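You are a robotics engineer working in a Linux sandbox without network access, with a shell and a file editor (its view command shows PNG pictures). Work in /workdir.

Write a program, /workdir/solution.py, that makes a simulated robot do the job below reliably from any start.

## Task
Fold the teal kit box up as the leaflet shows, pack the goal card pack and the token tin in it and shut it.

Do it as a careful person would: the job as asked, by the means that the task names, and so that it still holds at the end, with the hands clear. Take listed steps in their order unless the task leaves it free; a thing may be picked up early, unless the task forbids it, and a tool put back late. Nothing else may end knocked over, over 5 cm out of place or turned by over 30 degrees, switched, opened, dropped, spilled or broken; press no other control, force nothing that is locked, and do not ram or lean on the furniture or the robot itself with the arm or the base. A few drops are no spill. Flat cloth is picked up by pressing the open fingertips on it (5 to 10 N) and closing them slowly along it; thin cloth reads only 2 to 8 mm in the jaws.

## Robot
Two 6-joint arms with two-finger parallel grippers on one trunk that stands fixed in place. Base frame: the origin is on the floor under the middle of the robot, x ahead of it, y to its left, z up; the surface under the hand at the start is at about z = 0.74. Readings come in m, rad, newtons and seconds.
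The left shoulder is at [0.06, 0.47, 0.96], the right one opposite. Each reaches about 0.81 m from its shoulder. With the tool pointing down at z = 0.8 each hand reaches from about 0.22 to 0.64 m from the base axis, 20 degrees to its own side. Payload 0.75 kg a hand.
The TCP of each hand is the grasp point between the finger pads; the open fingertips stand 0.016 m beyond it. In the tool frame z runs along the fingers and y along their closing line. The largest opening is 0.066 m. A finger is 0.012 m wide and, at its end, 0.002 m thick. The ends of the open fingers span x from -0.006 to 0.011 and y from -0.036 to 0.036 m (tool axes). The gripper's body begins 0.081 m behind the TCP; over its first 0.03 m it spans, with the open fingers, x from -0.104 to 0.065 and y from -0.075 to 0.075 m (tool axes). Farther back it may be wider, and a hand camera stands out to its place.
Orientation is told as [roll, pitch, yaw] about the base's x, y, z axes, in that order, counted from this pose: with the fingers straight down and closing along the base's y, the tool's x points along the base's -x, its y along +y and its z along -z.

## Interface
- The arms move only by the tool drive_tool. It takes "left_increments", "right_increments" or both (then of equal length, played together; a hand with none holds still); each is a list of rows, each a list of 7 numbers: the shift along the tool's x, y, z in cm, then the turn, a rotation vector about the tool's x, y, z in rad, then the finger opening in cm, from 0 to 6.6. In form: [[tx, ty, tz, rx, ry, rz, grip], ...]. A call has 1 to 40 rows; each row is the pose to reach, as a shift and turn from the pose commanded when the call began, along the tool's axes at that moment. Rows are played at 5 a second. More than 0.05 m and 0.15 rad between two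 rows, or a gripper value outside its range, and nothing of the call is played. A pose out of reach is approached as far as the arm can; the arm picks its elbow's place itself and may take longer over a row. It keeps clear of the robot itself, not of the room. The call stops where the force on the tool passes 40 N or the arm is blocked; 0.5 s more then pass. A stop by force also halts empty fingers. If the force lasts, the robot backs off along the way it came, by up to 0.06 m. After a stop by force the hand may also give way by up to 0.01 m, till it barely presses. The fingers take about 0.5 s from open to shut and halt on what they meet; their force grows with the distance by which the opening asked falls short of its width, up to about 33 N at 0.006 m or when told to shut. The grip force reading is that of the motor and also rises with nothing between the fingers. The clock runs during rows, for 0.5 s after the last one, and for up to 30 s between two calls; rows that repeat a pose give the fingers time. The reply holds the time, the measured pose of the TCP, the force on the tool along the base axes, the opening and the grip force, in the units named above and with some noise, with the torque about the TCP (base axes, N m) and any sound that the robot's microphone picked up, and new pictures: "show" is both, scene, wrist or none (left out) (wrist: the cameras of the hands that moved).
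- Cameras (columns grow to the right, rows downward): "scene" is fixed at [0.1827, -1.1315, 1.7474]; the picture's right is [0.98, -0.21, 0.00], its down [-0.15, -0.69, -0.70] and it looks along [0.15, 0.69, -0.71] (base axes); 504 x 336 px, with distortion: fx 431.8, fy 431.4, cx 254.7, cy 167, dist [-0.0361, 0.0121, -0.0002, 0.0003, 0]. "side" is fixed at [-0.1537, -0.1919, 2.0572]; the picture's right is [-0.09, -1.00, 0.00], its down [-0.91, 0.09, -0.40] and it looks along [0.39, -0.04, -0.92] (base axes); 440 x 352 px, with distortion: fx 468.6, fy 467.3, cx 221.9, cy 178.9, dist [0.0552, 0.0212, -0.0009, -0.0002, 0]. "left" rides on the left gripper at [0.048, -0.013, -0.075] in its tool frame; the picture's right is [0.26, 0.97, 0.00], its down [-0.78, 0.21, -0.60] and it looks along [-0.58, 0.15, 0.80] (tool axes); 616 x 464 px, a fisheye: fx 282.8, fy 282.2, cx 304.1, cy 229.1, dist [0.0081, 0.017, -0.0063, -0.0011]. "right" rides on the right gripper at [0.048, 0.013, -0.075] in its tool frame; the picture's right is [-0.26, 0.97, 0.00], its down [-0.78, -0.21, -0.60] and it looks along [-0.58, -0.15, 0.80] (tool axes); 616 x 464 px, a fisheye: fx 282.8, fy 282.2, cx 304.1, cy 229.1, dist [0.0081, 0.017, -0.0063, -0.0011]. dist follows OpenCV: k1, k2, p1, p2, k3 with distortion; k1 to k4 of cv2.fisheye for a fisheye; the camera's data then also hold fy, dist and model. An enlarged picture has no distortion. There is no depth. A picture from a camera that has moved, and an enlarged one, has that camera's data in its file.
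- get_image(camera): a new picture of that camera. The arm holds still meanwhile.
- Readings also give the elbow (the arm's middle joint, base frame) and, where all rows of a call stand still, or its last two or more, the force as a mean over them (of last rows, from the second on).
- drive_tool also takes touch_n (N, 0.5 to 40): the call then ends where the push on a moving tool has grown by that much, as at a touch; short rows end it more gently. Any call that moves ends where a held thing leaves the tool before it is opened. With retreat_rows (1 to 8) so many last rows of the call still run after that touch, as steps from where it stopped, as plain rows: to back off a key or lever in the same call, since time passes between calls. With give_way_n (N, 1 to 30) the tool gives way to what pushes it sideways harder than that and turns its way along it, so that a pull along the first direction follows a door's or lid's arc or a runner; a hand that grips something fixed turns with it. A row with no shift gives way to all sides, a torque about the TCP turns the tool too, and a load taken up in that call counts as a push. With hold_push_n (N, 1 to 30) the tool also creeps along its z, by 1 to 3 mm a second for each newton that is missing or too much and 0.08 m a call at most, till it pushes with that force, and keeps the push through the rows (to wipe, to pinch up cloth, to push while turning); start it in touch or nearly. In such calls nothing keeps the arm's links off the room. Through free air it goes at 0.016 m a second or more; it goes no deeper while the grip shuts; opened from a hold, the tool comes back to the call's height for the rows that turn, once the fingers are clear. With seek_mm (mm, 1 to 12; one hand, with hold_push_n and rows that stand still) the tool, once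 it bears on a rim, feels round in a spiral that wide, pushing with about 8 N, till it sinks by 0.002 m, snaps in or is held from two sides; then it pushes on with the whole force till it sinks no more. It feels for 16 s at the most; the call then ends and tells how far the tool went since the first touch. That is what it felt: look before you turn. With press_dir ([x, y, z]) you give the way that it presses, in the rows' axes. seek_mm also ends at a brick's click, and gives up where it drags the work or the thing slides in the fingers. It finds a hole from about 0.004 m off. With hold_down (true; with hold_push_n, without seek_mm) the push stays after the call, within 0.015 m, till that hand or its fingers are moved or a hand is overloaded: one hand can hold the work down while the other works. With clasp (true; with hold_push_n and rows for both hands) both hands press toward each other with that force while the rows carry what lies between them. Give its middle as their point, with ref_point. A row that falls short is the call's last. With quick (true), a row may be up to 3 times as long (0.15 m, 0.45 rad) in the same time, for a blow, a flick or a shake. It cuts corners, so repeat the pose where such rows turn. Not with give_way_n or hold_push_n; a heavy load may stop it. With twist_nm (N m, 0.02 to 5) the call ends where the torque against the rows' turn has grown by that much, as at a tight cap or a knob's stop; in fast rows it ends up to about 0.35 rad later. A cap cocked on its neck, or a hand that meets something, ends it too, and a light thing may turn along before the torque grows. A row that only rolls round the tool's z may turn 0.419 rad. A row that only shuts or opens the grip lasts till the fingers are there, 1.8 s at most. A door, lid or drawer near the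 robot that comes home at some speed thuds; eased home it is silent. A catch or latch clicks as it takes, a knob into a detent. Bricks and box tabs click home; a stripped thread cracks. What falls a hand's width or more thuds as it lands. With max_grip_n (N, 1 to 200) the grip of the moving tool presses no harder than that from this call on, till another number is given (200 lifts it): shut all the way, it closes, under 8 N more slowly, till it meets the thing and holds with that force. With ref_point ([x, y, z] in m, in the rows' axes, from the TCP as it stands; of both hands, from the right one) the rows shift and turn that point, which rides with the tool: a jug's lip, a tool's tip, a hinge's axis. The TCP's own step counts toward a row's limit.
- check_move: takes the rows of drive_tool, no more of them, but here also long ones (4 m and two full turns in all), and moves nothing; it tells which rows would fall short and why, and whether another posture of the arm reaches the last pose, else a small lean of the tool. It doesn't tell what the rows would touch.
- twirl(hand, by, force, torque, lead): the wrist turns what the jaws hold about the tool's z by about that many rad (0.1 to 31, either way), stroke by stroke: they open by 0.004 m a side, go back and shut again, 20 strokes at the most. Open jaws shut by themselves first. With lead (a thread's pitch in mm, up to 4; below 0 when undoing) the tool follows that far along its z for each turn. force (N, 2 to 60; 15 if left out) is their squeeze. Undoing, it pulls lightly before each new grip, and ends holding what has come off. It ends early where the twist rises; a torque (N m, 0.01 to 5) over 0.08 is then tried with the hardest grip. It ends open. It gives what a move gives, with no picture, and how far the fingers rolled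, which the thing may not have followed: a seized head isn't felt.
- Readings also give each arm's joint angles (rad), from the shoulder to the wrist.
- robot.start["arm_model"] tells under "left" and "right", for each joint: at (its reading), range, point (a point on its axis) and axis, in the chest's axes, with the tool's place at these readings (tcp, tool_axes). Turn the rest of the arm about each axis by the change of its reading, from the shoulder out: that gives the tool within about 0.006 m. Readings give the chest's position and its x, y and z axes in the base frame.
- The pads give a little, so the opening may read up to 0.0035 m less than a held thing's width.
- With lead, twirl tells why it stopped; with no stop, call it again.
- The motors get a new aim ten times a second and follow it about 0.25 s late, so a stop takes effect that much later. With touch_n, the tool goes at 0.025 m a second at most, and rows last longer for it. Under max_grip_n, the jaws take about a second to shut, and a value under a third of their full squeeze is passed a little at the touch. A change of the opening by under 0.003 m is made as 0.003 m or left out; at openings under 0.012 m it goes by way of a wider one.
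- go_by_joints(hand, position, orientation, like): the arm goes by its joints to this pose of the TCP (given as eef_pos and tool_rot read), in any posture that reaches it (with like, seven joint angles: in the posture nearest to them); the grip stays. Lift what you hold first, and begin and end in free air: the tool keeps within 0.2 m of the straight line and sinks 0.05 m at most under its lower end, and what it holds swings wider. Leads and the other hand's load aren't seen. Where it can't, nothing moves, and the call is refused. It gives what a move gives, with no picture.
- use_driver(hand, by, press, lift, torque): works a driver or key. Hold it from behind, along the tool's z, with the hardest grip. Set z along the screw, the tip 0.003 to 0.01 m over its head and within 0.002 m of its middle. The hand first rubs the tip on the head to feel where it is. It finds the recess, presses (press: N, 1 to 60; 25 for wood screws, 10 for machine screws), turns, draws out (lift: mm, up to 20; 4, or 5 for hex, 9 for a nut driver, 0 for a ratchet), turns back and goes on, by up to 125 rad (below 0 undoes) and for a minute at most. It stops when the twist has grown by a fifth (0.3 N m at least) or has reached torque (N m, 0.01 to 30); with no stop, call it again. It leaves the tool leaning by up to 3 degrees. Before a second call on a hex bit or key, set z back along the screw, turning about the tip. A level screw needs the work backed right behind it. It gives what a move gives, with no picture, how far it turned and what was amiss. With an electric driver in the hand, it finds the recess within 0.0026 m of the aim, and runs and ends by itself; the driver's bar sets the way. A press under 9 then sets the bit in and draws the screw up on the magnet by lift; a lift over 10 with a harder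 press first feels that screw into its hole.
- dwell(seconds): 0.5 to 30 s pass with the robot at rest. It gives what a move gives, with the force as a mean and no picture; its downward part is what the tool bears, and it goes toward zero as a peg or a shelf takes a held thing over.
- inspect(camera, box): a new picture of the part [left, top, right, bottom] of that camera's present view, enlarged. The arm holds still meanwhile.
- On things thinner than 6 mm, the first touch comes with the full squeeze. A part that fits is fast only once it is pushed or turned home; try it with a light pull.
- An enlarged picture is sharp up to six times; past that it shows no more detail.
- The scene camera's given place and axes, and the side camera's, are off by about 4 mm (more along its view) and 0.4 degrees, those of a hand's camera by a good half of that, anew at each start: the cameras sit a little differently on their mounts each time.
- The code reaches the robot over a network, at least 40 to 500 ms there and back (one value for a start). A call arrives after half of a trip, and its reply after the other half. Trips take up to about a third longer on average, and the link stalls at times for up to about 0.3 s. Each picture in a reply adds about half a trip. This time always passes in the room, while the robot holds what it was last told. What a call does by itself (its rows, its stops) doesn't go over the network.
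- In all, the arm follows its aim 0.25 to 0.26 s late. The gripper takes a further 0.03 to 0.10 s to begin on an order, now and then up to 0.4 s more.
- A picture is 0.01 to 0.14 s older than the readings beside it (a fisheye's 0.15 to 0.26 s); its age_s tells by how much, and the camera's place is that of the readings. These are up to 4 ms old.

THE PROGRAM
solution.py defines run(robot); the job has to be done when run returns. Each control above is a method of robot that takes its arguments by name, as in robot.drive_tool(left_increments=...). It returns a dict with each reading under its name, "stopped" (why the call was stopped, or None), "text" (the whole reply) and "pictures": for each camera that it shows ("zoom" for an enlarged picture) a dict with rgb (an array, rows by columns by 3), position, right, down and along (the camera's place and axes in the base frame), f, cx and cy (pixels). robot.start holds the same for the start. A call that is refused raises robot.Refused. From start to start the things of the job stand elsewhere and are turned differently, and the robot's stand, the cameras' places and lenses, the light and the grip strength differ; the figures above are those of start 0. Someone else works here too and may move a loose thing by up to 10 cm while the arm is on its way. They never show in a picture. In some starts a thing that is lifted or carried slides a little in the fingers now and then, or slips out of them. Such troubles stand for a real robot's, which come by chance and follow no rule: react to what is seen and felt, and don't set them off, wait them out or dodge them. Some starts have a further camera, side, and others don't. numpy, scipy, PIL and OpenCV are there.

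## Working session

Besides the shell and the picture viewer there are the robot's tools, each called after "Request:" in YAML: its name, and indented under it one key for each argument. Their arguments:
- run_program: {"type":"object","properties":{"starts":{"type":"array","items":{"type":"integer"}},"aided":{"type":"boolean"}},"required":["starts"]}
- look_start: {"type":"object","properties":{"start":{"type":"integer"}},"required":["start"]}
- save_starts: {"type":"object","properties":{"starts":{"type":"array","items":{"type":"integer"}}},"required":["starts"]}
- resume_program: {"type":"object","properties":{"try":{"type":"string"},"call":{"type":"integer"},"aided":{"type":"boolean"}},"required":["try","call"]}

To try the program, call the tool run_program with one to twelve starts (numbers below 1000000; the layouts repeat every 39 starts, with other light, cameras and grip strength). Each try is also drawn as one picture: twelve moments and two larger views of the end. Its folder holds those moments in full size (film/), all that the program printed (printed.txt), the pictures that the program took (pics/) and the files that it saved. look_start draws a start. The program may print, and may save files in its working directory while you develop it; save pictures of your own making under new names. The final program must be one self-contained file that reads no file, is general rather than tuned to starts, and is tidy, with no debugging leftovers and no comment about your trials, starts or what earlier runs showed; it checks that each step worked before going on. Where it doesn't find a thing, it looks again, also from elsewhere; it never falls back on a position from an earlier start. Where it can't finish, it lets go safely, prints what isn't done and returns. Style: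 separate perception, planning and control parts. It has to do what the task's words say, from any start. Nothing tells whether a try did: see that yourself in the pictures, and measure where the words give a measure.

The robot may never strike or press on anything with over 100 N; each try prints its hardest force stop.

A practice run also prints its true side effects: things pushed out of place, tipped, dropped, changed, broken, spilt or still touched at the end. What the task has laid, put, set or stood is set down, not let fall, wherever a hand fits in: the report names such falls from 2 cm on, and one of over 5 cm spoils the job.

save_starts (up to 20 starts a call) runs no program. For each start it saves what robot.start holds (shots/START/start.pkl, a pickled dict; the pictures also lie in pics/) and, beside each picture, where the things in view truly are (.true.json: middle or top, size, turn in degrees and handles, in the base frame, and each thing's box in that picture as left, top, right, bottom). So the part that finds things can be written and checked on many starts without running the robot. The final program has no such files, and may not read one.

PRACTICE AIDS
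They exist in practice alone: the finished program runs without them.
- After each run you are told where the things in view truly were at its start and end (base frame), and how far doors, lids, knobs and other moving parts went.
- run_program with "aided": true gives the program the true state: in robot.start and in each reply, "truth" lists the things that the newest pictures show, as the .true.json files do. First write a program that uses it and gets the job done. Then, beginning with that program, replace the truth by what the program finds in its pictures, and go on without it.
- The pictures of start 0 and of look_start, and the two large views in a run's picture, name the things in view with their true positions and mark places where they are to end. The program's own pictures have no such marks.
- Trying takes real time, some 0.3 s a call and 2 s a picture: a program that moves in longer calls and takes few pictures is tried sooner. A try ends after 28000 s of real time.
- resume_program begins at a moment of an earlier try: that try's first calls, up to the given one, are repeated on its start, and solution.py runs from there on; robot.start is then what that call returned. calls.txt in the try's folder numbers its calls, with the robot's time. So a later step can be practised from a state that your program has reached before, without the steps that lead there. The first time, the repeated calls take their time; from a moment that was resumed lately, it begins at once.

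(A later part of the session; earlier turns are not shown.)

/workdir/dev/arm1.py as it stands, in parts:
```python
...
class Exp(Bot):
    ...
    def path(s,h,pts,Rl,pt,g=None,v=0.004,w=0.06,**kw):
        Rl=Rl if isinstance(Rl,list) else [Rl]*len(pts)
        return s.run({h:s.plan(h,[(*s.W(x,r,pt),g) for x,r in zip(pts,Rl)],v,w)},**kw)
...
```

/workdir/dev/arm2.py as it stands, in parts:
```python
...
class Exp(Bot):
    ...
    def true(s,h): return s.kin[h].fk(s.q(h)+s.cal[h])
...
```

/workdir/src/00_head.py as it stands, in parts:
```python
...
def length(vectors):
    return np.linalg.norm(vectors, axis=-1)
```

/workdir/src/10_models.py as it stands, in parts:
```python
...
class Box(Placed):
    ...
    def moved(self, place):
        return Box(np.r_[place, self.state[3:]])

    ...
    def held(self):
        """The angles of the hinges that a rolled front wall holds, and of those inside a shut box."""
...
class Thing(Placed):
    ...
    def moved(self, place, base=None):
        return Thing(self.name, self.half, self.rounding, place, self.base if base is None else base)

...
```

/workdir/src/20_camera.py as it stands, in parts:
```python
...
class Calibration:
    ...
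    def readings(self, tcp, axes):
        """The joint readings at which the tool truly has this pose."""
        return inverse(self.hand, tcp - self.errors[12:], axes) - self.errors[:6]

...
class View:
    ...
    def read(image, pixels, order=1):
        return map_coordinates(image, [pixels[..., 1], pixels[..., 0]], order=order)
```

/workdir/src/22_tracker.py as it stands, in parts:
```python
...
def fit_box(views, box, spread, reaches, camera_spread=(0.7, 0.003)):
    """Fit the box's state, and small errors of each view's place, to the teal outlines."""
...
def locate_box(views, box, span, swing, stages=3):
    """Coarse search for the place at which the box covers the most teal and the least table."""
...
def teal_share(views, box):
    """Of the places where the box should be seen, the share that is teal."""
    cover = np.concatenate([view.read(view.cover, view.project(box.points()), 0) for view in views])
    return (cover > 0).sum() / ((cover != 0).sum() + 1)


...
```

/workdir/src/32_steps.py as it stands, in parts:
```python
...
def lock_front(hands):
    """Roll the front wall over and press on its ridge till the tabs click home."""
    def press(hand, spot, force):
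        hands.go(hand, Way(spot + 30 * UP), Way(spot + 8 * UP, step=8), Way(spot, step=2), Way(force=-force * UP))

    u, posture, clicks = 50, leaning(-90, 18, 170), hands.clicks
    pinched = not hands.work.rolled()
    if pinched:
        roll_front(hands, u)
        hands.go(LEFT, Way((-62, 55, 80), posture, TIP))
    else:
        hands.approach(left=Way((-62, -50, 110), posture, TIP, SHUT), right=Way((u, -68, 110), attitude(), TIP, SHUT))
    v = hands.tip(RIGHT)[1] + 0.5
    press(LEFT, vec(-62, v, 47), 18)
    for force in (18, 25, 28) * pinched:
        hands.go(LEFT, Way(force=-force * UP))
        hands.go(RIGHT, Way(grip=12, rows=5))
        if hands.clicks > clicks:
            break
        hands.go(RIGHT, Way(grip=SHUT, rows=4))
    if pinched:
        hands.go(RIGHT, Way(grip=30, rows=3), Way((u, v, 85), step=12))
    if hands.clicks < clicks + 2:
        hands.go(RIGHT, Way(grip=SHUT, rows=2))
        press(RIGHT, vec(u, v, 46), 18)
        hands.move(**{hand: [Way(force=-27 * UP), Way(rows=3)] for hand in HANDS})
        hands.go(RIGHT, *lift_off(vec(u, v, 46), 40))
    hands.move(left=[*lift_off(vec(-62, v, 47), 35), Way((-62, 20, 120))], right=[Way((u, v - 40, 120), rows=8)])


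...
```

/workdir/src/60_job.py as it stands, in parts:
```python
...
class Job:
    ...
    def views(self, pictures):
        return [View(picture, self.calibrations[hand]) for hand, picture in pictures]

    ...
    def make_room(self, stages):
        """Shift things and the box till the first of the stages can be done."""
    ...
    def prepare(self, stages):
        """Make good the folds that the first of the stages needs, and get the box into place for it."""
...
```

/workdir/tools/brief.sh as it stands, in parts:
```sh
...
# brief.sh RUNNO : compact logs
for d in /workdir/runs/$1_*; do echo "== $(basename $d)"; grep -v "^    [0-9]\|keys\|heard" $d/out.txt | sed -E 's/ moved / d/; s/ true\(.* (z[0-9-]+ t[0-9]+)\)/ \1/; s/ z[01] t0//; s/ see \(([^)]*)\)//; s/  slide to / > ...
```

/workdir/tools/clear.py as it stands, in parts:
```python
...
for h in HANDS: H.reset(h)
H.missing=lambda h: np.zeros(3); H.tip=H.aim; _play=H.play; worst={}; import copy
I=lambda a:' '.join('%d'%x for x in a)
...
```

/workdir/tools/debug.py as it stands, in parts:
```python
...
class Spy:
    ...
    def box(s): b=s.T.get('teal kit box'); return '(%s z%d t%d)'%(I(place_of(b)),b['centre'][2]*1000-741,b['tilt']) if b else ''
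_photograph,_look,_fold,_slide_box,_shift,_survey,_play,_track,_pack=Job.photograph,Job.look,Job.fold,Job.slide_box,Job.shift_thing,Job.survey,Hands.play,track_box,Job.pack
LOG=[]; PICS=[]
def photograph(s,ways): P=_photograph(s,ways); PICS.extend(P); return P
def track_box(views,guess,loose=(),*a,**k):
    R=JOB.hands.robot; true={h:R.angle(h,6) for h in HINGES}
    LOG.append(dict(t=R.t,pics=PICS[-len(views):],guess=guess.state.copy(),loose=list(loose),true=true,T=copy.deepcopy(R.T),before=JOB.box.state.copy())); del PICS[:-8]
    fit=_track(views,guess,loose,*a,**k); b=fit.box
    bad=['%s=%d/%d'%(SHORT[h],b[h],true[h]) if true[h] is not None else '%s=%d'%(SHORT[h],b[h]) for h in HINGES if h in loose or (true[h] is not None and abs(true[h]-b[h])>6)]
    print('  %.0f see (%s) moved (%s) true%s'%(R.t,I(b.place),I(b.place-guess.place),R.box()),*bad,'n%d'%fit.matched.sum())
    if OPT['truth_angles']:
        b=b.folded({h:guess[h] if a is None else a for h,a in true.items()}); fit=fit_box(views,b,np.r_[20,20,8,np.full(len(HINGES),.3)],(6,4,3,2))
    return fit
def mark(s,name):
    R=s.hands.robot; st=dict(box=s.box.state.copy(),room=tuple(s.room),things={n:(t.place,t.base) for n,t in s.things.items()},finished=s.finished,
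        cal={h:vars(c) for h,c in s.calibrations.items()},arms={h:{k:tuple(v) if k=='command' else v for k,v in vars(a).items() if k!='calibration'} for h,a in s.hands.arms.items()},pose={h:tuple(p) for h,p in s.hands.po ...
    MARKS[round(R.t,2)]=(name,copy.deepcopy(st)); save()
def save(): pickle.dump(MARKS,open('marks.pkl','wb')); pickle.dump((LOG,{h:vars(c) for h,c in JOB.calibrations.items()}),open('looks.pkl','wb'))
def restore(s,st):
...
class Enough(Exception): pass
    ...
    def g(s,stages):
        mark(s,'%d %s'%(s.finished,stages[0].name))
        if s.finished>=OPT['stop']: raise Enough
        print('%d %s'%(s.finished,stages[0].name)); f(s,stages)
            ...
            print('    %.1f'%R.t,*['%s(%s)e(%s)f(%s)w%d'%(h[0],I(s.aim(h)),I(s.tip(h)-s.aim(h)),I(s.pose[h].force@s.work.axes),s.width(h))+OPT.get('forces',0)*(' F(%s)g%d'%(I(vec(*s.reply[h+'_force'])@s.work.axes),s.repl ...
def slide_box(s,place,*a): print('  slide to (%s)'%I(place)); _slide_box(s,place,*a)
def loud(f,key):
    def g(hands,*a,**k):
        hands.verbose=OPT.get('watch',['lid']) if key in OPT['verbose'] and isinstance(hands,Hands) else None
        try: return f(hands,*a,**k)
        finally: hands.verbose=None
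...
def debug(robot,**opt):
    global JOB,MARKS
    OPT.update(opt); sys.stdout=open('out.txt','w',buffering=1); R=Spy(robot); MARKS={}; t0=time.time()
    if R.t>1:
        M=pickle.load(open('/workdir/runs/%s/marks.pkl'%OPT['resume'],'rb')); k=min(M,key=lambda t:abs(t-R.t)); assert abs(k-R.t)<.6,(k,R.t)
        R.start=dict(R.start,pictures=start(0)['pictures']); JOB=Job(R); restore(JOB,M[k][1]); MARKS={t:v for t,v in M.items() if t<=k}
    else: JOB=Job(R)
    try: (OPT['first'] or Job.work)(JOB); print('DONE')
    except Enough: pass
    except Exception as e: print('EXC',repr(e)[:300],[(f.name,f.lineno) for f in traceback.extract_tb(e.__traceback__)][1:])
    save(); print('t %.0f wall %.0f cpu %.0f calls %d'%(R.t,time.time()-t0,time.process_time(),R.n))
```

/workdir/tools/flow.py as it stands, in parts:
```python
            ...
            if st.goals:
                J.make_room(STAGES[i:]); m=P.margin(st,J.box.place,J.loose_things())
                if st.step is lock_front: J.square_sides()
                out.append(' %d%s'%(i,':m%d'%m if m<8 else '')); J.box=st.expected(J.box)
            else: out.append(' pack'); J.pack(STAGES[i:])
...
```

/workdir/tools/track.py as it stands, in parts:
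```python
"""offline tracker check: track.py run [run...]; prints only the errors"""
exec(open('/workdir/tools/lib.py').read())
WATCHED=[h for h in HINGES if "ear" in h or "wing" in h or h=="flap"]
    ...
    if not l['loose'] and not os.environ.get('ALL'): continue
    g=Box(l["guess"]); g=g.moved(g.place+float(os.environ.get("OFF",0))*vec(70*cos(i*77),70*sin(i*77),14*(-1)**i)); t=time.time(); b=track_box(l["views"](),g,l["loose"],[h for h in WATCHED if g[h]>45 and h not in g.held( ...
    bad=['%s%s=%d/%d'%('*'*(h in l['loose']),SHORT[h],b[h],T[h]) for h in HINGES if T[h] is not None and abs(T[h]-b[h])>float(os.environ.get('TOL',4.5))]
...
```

```bash
cd /workdir; python3 - <<'E'
import sys; sys.path.insert(0,'/workdir/tools'); from sub import sub
f='tools/debug.py'
sub(f,"def photograph(s,ways): P=_photograph(s,ways); PICS.extend(P); return P","def photograph(s,*ways): P=_photograph(s,*ways); PICS.extend(P); return P")
sub(f,"fit=_track(views,guess,loose,*a,**k); b=fit.box","b=_track(views,guess,loose,*a,**k)")
sub(f,"'n%d'%fit.matched.sum())","'s%d'%(100*teal_share(views,b)))")
sub(f,"fit=fit_box(views,b,np.r_[20,20,8,np.full(len(HINGES),.3)],(6,4,3,2))\n    return fit","b=fit_box(views,b,np.r_[20,20,8,np.full(len(HINGES),.3)],(6,4,3,2)).box\n    return b")
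sub(f,"if h in loose or (true[h] is not None and abs(true[h]-b[h])>6)]","if h in loose or (true[h] is not None and h not in b.held() and (abs(true[h]-b[h])>7.5 or abs(true[h]-guess[h])>9))]")
sub(f,"def mark(s,name):","""_check=Job.check_box
def check_box(s,pictures):
    V=s.views(pictures); f=locate_box(V,s.box,108,14,2); a,b,d=teal_share(V,s.box),teal_share(V,f),length(f.place[:2]-s.box.place[:2])
    HOV.append((s.finished,s.box.state.copy(),[s.hands.robot.t],a,b,d,[teal_share(V,s.box.moved(s.box.place+(40*cos(k),40*sin(k),0))) for k in(0,90,180,270)]))
    if b-a>.05: print('  hover %d>%d d%d'%(100*a,100*b,d))
    _check(s,pictures)
Job.check_box=check_box; HOV=[]
def mark(s,name):""")
sub(f,"def save(): pickle.dump(MARKS,open('marks.pkl','wb')); pickle.dump(","def save(all=False): pickle.dump(MARKS,open('marks.pkl','wb')); all and pickle.dump(HOV,open('hov.pkl','wb')); all and pickle.dump(")
sub(f,"    save(); print('t %.0f wall","    save(True); print('t %.0f wall")
sub('tools/track.py',',[h for h in WATCHED if g[h]>45 and h not in g.held() and h not in l["loose"]]','')
sub('tools/clear.py',"H.missing=lambda","H.approach=H.travel; H.missing=lambda")
sub('tools/flow.py',"J.make_room(STAGES[i:]); m=","J.prepare(STAGES[i:]); m=")
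sub('tools/flow.py',"                if st.step is lock_front: J.square_sides()\n","")
sub('src/32_steps.py',"Way((-62, 20, 120))]","Way((-75, 20, 120))]")
E
python3 tools/clear.py 0 8 | cut -c1-220; python3 tools/flow.py 0 19; python3 tools/track.py 067_start0 068_start12 064_start0
cat > solution.py <<'E'
exec(open('/workdir/tools/debug.py').read())
def run(robot): debug(robot)
E
cat > tools/brief.py <<'E'
"""compact logs: brief.py RUN [width]"""
import sys,glob,re
for d in sorted(glob.glob('/workdir/runs/%s_*'%sys.argv[1]) or glob.glob('/workdir/runs/%s'%sys.argv[1]),key=lambda d:int(d.split('start')[1])):
    o=[]
    for l in open(d+'/out.txt'):
        l=l.rstrip()
        if re.match(r'    \d',l) or 'keys' in l: continue
        if m:=re.match(r'(\d+) room (.*) box',l): o.append('room '+m[2])
        elif m:=re.match(r'(\d+) [a-z]',l): o.append('#'+m[1])
        elif m:=re.match(r'\s+\d+ see \((.*)\) moved \((.*)\) true(?:\((.*) z(-?\d+) t(\d+)\))?(.*) s(\d+)',l):
            mv=list(map(int,m[2].split())); e=[int(a)-int(b) for a,b in zip(m[1].split(),(m[3] or m[1]).split())]
            s=('d(%s)'%m[2] if max(map(abs,mv))>9 else '')+('E%s'%e if max(map(abs,e))>8 else '')+('z%st%s'%(m[4],m[5]) if m[4] and(int(m[4])>3 or int(m[5])>1) else '')
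            a=[re.sub(r'=(\d+)/(\d+)',lambda k:k[2] if abs(int(k[1])-int(k[2]))<4 else '%s/%s'%k.groups(),x) for x in m[6].split()]
            o.append(' '.join([s]*bool(s)+a+['s'+m[7]]*(int(m[7])<80)))
        elif 'slide to' in l: o.append('>')
        elif m:=re.match(r'  act m(-?\d+) more (\d+)',l): o.append(('m'+m[1])*(int(m[1])<4)+('+'+m[2])*(m[2]!='0'))
        elif m:=re.match(r'\s+heard \S+ (.*)',l): o.append('~'+m[1].replace('click','c').replace(', ','')[:30])
        elif m:=re.match(r'  (g|t)\w+ .*(left|right) (grip|press) p\d+ .* m(-?\d+)',l): o.append('[%s%s%s%s'%(m[1],m[2][0],m[3][0],m[4]))
        elif m:=re.match(r'   now \((.*)\) own \((\S+ \S+).*?\)(?: true \((.*)\) z(-?\d+))?',l):
            e=max(abs(int(a)-int(b)) for a,b in zip(m[1].split()[:2],(m[3] or m[1]).split()[:2])); o.append(m[2]+(' E%d'%e)*(e>8)+(' z%s'%m[4])*(m[4] is not None and int(m[4])>4)+']')
        elif l.startswith('Trying'): o.append('!'+re.sub(r'stopped in row \d+ |the force on the tool passed its limit at | \(the readings.*|;.*','',l[14:])[:70]+'!')
        elif m:=re.match(r't (\d+) wall (\d+)',l): o.append('t'+m[1])
        else: o.append(l.strip()[:200])
    print(d.split('/')[-1]+':',' '.join(x for x in o if x)[:int(sys.argv[2]) if sys.argv[2:] else 1500])
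E
python3 tools/brief.py 068_start12
```

```text
8 lock the front wall [390.  38. -18.] 69s {'hands': (6, 33, 4), 'cmd': (10, 34, 6), 'at': ['-14 74 -83', '64 18 -69', '-10 -84 221']}
0 > 0> 1> 2:m7 3> 4 5> 6> 7>(h-1)>(h-2)> 8>(h-4) 9> 10 11 12 pack>[grg16][tlg12] 14 2s
19 > 0:m7> 1>(h-5) 2:m6 3:m6> 4> 5> 6:m3>(h-2) 7>(h-4)>(h-7)> 8:m5>(h-4) 9> 10 11 12 pack[glp13 -22 17][glg4][tlp12 -78 23][tlg1] 14 6s
067_start0 1.6s 10:wt=85/79 iw=94/99
068_start12 1.6s 5:Nbe=4/-7 | 7:[-7.  4.  0.] | 11:[-7.  5.  0.] | 12:[-7.  4.  0.] | 28:Nw=92/98
064_start0 2.0s 2:*wt=18/34 *iw=91/74 *Ffe=94/81 *Nfe=93/81
068_start12: room 738 284 528 -214 #0 > 70 see (337 61 -10) moved (3 -5 2) true(344 57 -10 z1 t0) n899 98 see (337 61 -10) moved (0 0 0) true(344 58 -11 z1 t0) lid=28/29 n842 #1 144 see (338 63 -10) moved (1 2 0) true(345 60 -10 z1 t0) Fs=36/38 n792 183 see (337 63 -10) moved (-1 1 0) true(344 60 -11 z1 t0) Fs=80/80 n844 #2 > 207 see (447 53 18) moved (1 1 0) true(453 49 18 z1 t0) n787 252 see (449 61 19) moved (2 8 1) true(455 57 18 z1 t0) Ns=81/81 Nbe=4/-7 n734 #3 291 see (449 61 19) moved (0 0 0) true(456 57 19 z1 t0) Fbe=88/87 n747 #4 330 see (450 62 19) moved (1 1 0) true(457 58 19 z1 t0) Nbe=88/88 n788 #5 > 353 see (375 11 -12) moved (-1 1 0) true(382 7 -12 z1 t0) n808 390 see (375 12 -12) moved (-1 1 0) true(381 8 -13 z1 t0) Ffe=83/83 n797 #6 > 413 see (432 53 0) moved (0 1 0) true(439 49 0 z1 t0) n803 449 see (441 64 2) moved (8 11 2) true(448 59 2 z1 t0) Nfe=60/59 n816 +20 484 see (441 63 2) moved (0 0 0) true(448 59 2 z1 t0) Nfe=94/94 n816 #7 > 508 see (375 -4 0) moved (-1 0 0) true(381 -8 0 z1 t0) n727 540 see (376 0 1) moved (1 4 1) true(382 -4 1 z1 t0) iw=54/54 n734 #8 > 562 see (377 -1 1) moved (1 -1 0) true(383 -5 1 z1 t0) n699 > 584 see (376 -3 1) moved (-2 -2 0)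 true(382 -7 1 z1 t0) n692 ~cc 653 see (385 -3 2) moved (10 1 0) true(391 -6 1 z1 t0) fw=85/89 wt=54/88 iw=34/91 n660 #9 > 677 see (361 -76 -12) moved (-1 -2 0) true(367 -78 -12 z1 t0) n662 720 see (357 -74 -16) moved (-4 2 -4) true(363 -77 -16 z1 t0) Nw=51/49 n725 +20 !(left hand): 40 N! 764 see (351 -66 -24) move
```

```bash
cd /workdir && ls && wc -l src/*.py && cat solution.py && cat tools/debug.py && cat tools/brief.py
```

```text
dev
pics
runs
shots
solution.py
src
start0
tools
view
    86 src/00_head.py
   291 src/10_models.py
    21 src/12_hand.py
    90 src/20_camera.py
   183 src/22_tracker.py
    42 src/24_calib.py
   101 src/26_scene.py
    71 src/30_mover.py
   349 src/32_steps.py
   170 src/33_stages.py
   307 src/34_planner.py
    30 src/36_views.py
   211 src/50_control.py
   239 src/60_job.py
  2191 total
exec(open('/workdir/tools/debug.py').read())
def run(robot): debug(robot)
exec(open('/workdir/tools/lib.py').read())
import copy,traceback,types
OPT=dict(truth_angles=False,stop=99,verbose=(),resume=None,first=None)
SHORT={'front wall':'fw','wall top':'wt','inner wall':'iw','back wall':'bw','lid':'lid','flap':'flap','far side':'Fs','near side':'Ns','far front ear':'Ffe','near front ear':'Nfe','far back ear':'Fbe','near back ear':'Nbe','far wing':'Fw','near wing':'Nw'}
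def tname(h): return 'teal kit box '+h.replace('far','right').replace('near','left').replace('wing','lid wing').replace('flap','lid flap')
I=lambda a: ' '.join('%d'%round(x) for x in a)
class Spy:
    def __init__(s,r): s.r=r; s.start=r.start; s.Refused=r.Refused; s.T={}; s.age={}; s.n=0; s.t=r.start['t']; s.note(r.start)
    def note(s,r):
        s.t=r.get('t',s.t)
        for t in r.get('truth',[]): s.T[t['name']]=t; s.age[t['name']]=s.t
        for l in r.get('text','').split('\n'):
            if 'out of reach' in l: print('   !',s.t,l[:170])
        odd=[k for k in r if not k.startswith(('left','right','chest')) and k not in('stopped','text','t','pictures','truth','heard','arm_model','taken','stops so far')]
        if odd and s.n: print('   keys',s.t,[(k[:60],str(r[k])[:60]) for k in odd])
        if r.get('heard'): print('   heard',s.t,str(r['heard'])[:80])
        return r
    def __getattr__(s,k):
        def f(**a): s.n+=1; return s.note(getattr(s.r,k)(**a))
        return f
    def angle(s,h,fresh=3): n=tname(h); return s.T[n]['now'] if n in s.T and s.t-s.age[n]<fresh else None
    def angles(s,hs,fresh=3): return ' '.join('%s=%s'%(SHORT[h],'?' if s.angle(h,fresh) is None else round(s.angle(h,fresh))) for h in hs)
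    def box(s): b=s.T.get('teal kit box'); return '(%s z%d t%d)'%(I(place_of(b)),b['centre'][2]*1000-741,b['tilt']) if b else ''
_photograph,_look,_fold,_slide_box,_shift,_survey,_play,_track,_pack=Job.photograph,Job.look,Job.fold,Job.slide_box,Job.shift_thing,Job.survey,Hands.play,track_box,Job.pack
LOG=[]; PICS=[]
def photograph(s,*ways): P=_photograph(s,*ways); PICS.extend(P); return P
def track_box(views,guess,loose=(),*a,**k):
    R=JOB.hands.robot; true={h:R.angle(h,6) for h in HINGES}
    LOG.append(dict(t=R.t,pics=PICS[-len(views):],guess=guess.state.copy(),loose=list(loose),true=true,T=copy.deepcopy(R.T),before=JOB.box.state.copy())); del PICS[:-8]
    b=_track(views,guess,loose,*a,**k)
    bad=['%s=%d/%d'%(SHORT[h],b[h],true[h]) if true[h] is not None else '%s=%d'%(SHORT[h],b[h]) for h in HINGES if h in loose or (true[h] is not None and h not in b.held() and (abs(true[h]-b[h])>7.5 or abs(true[h]-guess[h])>9))]
    print('  %.0f see (%s) moved (%s) true%s'%(R.t,I(b.place),I(b.place-guess.place),R.box()),*bad,'s%d'%(100*teal_share(views,b)))
    if OPT['truth_angles']:
        b=b.folded({h:guess[h] if a is None else a for h,a in true.items()}); b=fit_box(views,b,np.r_[20,20,8,np.full(len(HINGES),.3)],(6,4,3,2)).box
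    return b
_check=Job.check_box
def check_box(s,pictures):
    V=s.views(pictures); f=locate_box(V,s.box,108,14,2); a,b,d=teal_share(V,s.box),teal_share(V,f),length(f.place[:2]-s.box.place[:2])
    HOV.append((s.finished,s.box.state.copy(),[s.hands.robot.t],a,b,d,[teal_share(V,s.box.moved(s.box.place+(40*cos(k),40*sin(k),0))) for k in(0,90,180,270)]))
    if b-a>.05: print('  hover %d>%d d%d'%(100*a,100*b,d))
    _check(s,pictures)
Job.check_box=check_box; HOV=[]
def mark(s,name):
    R=s.hands.robot; st=dict(box=s.box.state.copy(),room=tuple(s.room),things={n:(t.place,t.base) for n,t in s.things.items()},finished=s.finished,
        cal={h:vars(c) for h,c in s.calibrations.items()},arms={h:{k:tuple(v) if k=='command' else v for k,v in vars(a).items() if k!='calibration'} for h,a in s.hands.arms.items()},pose={h:tuple(p) for h,p in s.hands.pose.items()},extra={k:getattr(s,k) for k in getattr(s,'KEEP',())})
    MARKS[round(R.t,2)]=(name,copy.deepcopy(st)); save()
def save(all=False): pickle.dump(MARKS,open('marks.pkl','wb')); all and pickle.dump(HOV,open('hov.pkl','wb')); all and pickle.dump((LOG,{h:vars(c) for h,c in JOB.calibrations.items()}),open('looks.pkl','wb'))
def restore(s,st):
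    s.box=Box(st['box']); s.room=Room(*st['room']); s.finished=st['finished']; s.planner=Planner(s.room); vars(s).update(st['extra'])
    for n,(p,b) in st['things'].items(): s.things[n]=s.things[n].moved(p,b)
    for h in HANDS: vars(s.calibrations[h]).update(st['cal'][h]); vars(s.hands.arms[h]).update(st['arms'][h]); s.hands.pose[h]=Pose(*st['pose'][h]); a=s.hands.arms[h]; a.command=Pose(*a.command[:2],OPEN,np.zeros(3),TIP)
class Enough(Exception): pass
def staged(f):
    def g(s,stages):
        mark(s,'%d %s'%(s.finished,stages[0].name))
        if s.finished>=OPT['stop']: raise Enough
        print('%d %s'%(s.finished,stages[0].name)); f(s,stages)
    return g
_act=Stage.act
def act(s,hands,more=0):
    if isinstance(hands,Hands): mark(JOB,'%d act'%JOB.finished); print('  act m%d more %d'%(JOB.planner.margin(s,JOB.box.place,JOB.loose_things()),more)); hands.verbose=list(dict.fromkeys(list(s.goals)+OPT.get('watch',[]))) if JOB.finished in OPT['verbose'] else None
    try: return _act(s,hands,more)
    finally: hands.verbose=None
def play(s,paths,**o):
    v=getattr(s,'verbose',None)
    try: _play(s,paths,**o)
    finally:
        if v:
            R=s.robot; R.get_image(camera=OPT.get('camera',RIGHT)); b=R.T.get('teal kit box')
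            print('    %.1f'%R.t,*['%s(%s)e(%s)f(%s)w%d'%(h[0],I(s.aim(h)),I(s.tip(h)-s.aim(h)),I(s.pose[h].force@s.work.axes),s.width(h))+OPT.get('forces',0)*(' F(%s)g%d'%(I(vec(*s.reply[h+'_force'])@s.work.axes),s.reply[h+'_finger_force'])) for h in paths],R.angles(v,.1),R.box())
def slide_box(s,place,*a): print('  slide to (%s)'%I(place)); _slide_box(s,place,*a)
def loud(f,key):
    def g(hands,*a,**k):
        hands.verbose=OPT.get('watch',['lid']) if key in OPT['verbose'] and isinstance(hands,Hands) else None
        try: return f(hands,*a,**k)
        finally: hands.verbose=None
    return g
slide,transfer,tow=loud(slide,'slide'),loud(transfer,'transfer'),loud(tow,'tow')
def shift_thing(s,x):
    mark(s,'%d shift'%s.finished); print('  %s %s %s p%d (%s)>(%s) m%d'%(x.thing.name,x.hold.hand,'grip' if x.hold.grips else 'press',tilt(x.hold),I(x.thing.place),I(x.place),x.margin)); _shift(s,x)
    t=s.things[x.thing.name]; T=s.hands.robot.T.get(t.name); print('   now (%s) own (%s)'%(I(t.place),I(s.box.to_own(t.origin))),'true (%s) z%d'%(I(place_of(T)),T['centre'][2]*1000-749) if T else '')
def survey(s): _survey(s); print('%.0f room'%s.hands.robot.t,I(s.room),'box',I(s.box.place),s.hands.robot.box(),*['(%s)'%I(t.place) for t in s.things.values()])
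Job.photograph,Job.fold,Job.pack,Job.slide_box,Job.shift_thing,Job.survey,Hands.play,Stage.act=photograph,staged(_fold),staged(_pack),slide_box,shift_thing,survey,play,act
def debug(robot,**opt):
    global JOB,MARKS
    OPT.update(opt); sys.stdout=open('out.txt','w',buffering=1); R=Spy(robot); MARKS={}; t0=time.time()
    if R.t>1:
        M=pickle.load(open('/workdir/runs/%s/marks.pkl'%OPT['resume'],'rb')); k=min(M,key=lambda t:abs(t-R.t)); assert abs(k-R.t)<.6,(k,R.t)
        R.start=dict(R.start,pictures=start(0)['pictures']); JOB=Job(R); restore(JOB,M[k][1]); MARKS={t:v for t,v in M.items() if t<=k}
    else: JOB=Job(R)
    try: (OPT['first'] or Job.work)(JOB); print('DONE')
    except Enough: pass
    except Exception as e: print('EXC',repr(e)[:300],[(f.name,f.lineno) for f in traceback.extract_tb(e.__traceback__)][1:])
    save(True); print('t %.0f wall %.0f cpu %.0f calls %d'%(R.t,time.time()-t0,time.process_time(),R.n))
"""compact logs: brief.py RUN [width]"""
import sys,glob,re
for d in sorted(glob.glob('/workdir/runs/%s_*'%sys.argv[1]) or glob.glob('/workdir/runs/%s'%sys.argv[1]),key=lambda d:int(d.split('start')[1])):
    o=[]
    for l in open(d+'/out.txt'):
        l=l.rstrip()
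        if re.match(r'    \d',l) or 'keys' in l: continue
        if m:=re.match(r'(\d+) room (.*) box',l): o.append('room '+m[2])
        elif m:=re.match(r'(\d+) [a-z]',l): o.append('#'+m[1])
        elif m:=re.match(r'\s+\d+ see \((.*)\) moved \((.*)\) true(?:\((.*) z(-?\d+) t(\d+)\))?(.*) s(\d+)',l):
            mv=list(map(int,m[2].split())); e=[int(a)-int(b) for a,b in zip(m[1].split(),(m[3] or m[1]).split())]
            s=('d(%s)'%m[2] if max(map(abs,mv))>9 else '')+('E%s'%e if max(map(abs,e))>8 else '')+('z%st%s'%(m[4],m[5]) if m[4] and(int(m[4])>3 or int(m[5])>1) else '')
            a=[re.sub(r'=(\d+)/(\d+)',lambda k:k[2] if abs(int(k[1])-int(k[2]))<4 else '%s/%s'%k.groups(),x) for x in m[6].split()]
            o.append(' '.join([s]*bool(s)+a+['s'+m[7]]*(int(m[7])<80)))
        elif 'slide to' in l: o.append('>')
        elif m:=re.match(r'  act m(-?\d+) more (\d+)',l): o.append(('m'+m[1])*(int(m[1])<4)+('+'+m[2])*(m[2]!='0'))
        elif m:=re.match(r'\s+heard \S+ (.*)',l): o.append('~'+m[1].replace('click','c').replace(', ','')[:30])
        elif m:=re.match(r'  (g|t)\w+ .*(left|right) (grip|press) p\d+ .* m(-?\d+)',l): o.append('[%s%s%s%s'%(m[1],m[2][0],m[3][0],m[4]))
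        elif m:=re.match(r'   now \((.*)\) own \((\S+ \S+).*?\)(?: true \((.*)\) z(-?\d+))?',l):
            e=max(abs(int(a)-int(b)) for a,b in zip(m[1].split()[:2],(m[3] or m[1]).split()[:2])); o.append(m[2]+(' E%d'%e)*(e>8)+(' z%s'%m[4])*(m[4] is not None and int(m[4])>4)+']')
        elif l.startswith('Trying'): o.append('!'+re.sub(r'stopped in row \d+ |the force on the tool passed its limit at | \(the readings.*|;.*','',l[14:])[:70]+'!')
        elif m:=re.match(r't (\d+) wall (\d+)',l): o.append('t'+m[1])
        else: o.append(l.strip()[:200])
    print(d.split('/')[-1]+':',' '.join(x for x in o if x)[:int(sys.argv[2]) if sys.argv[2:] else 1500])
```

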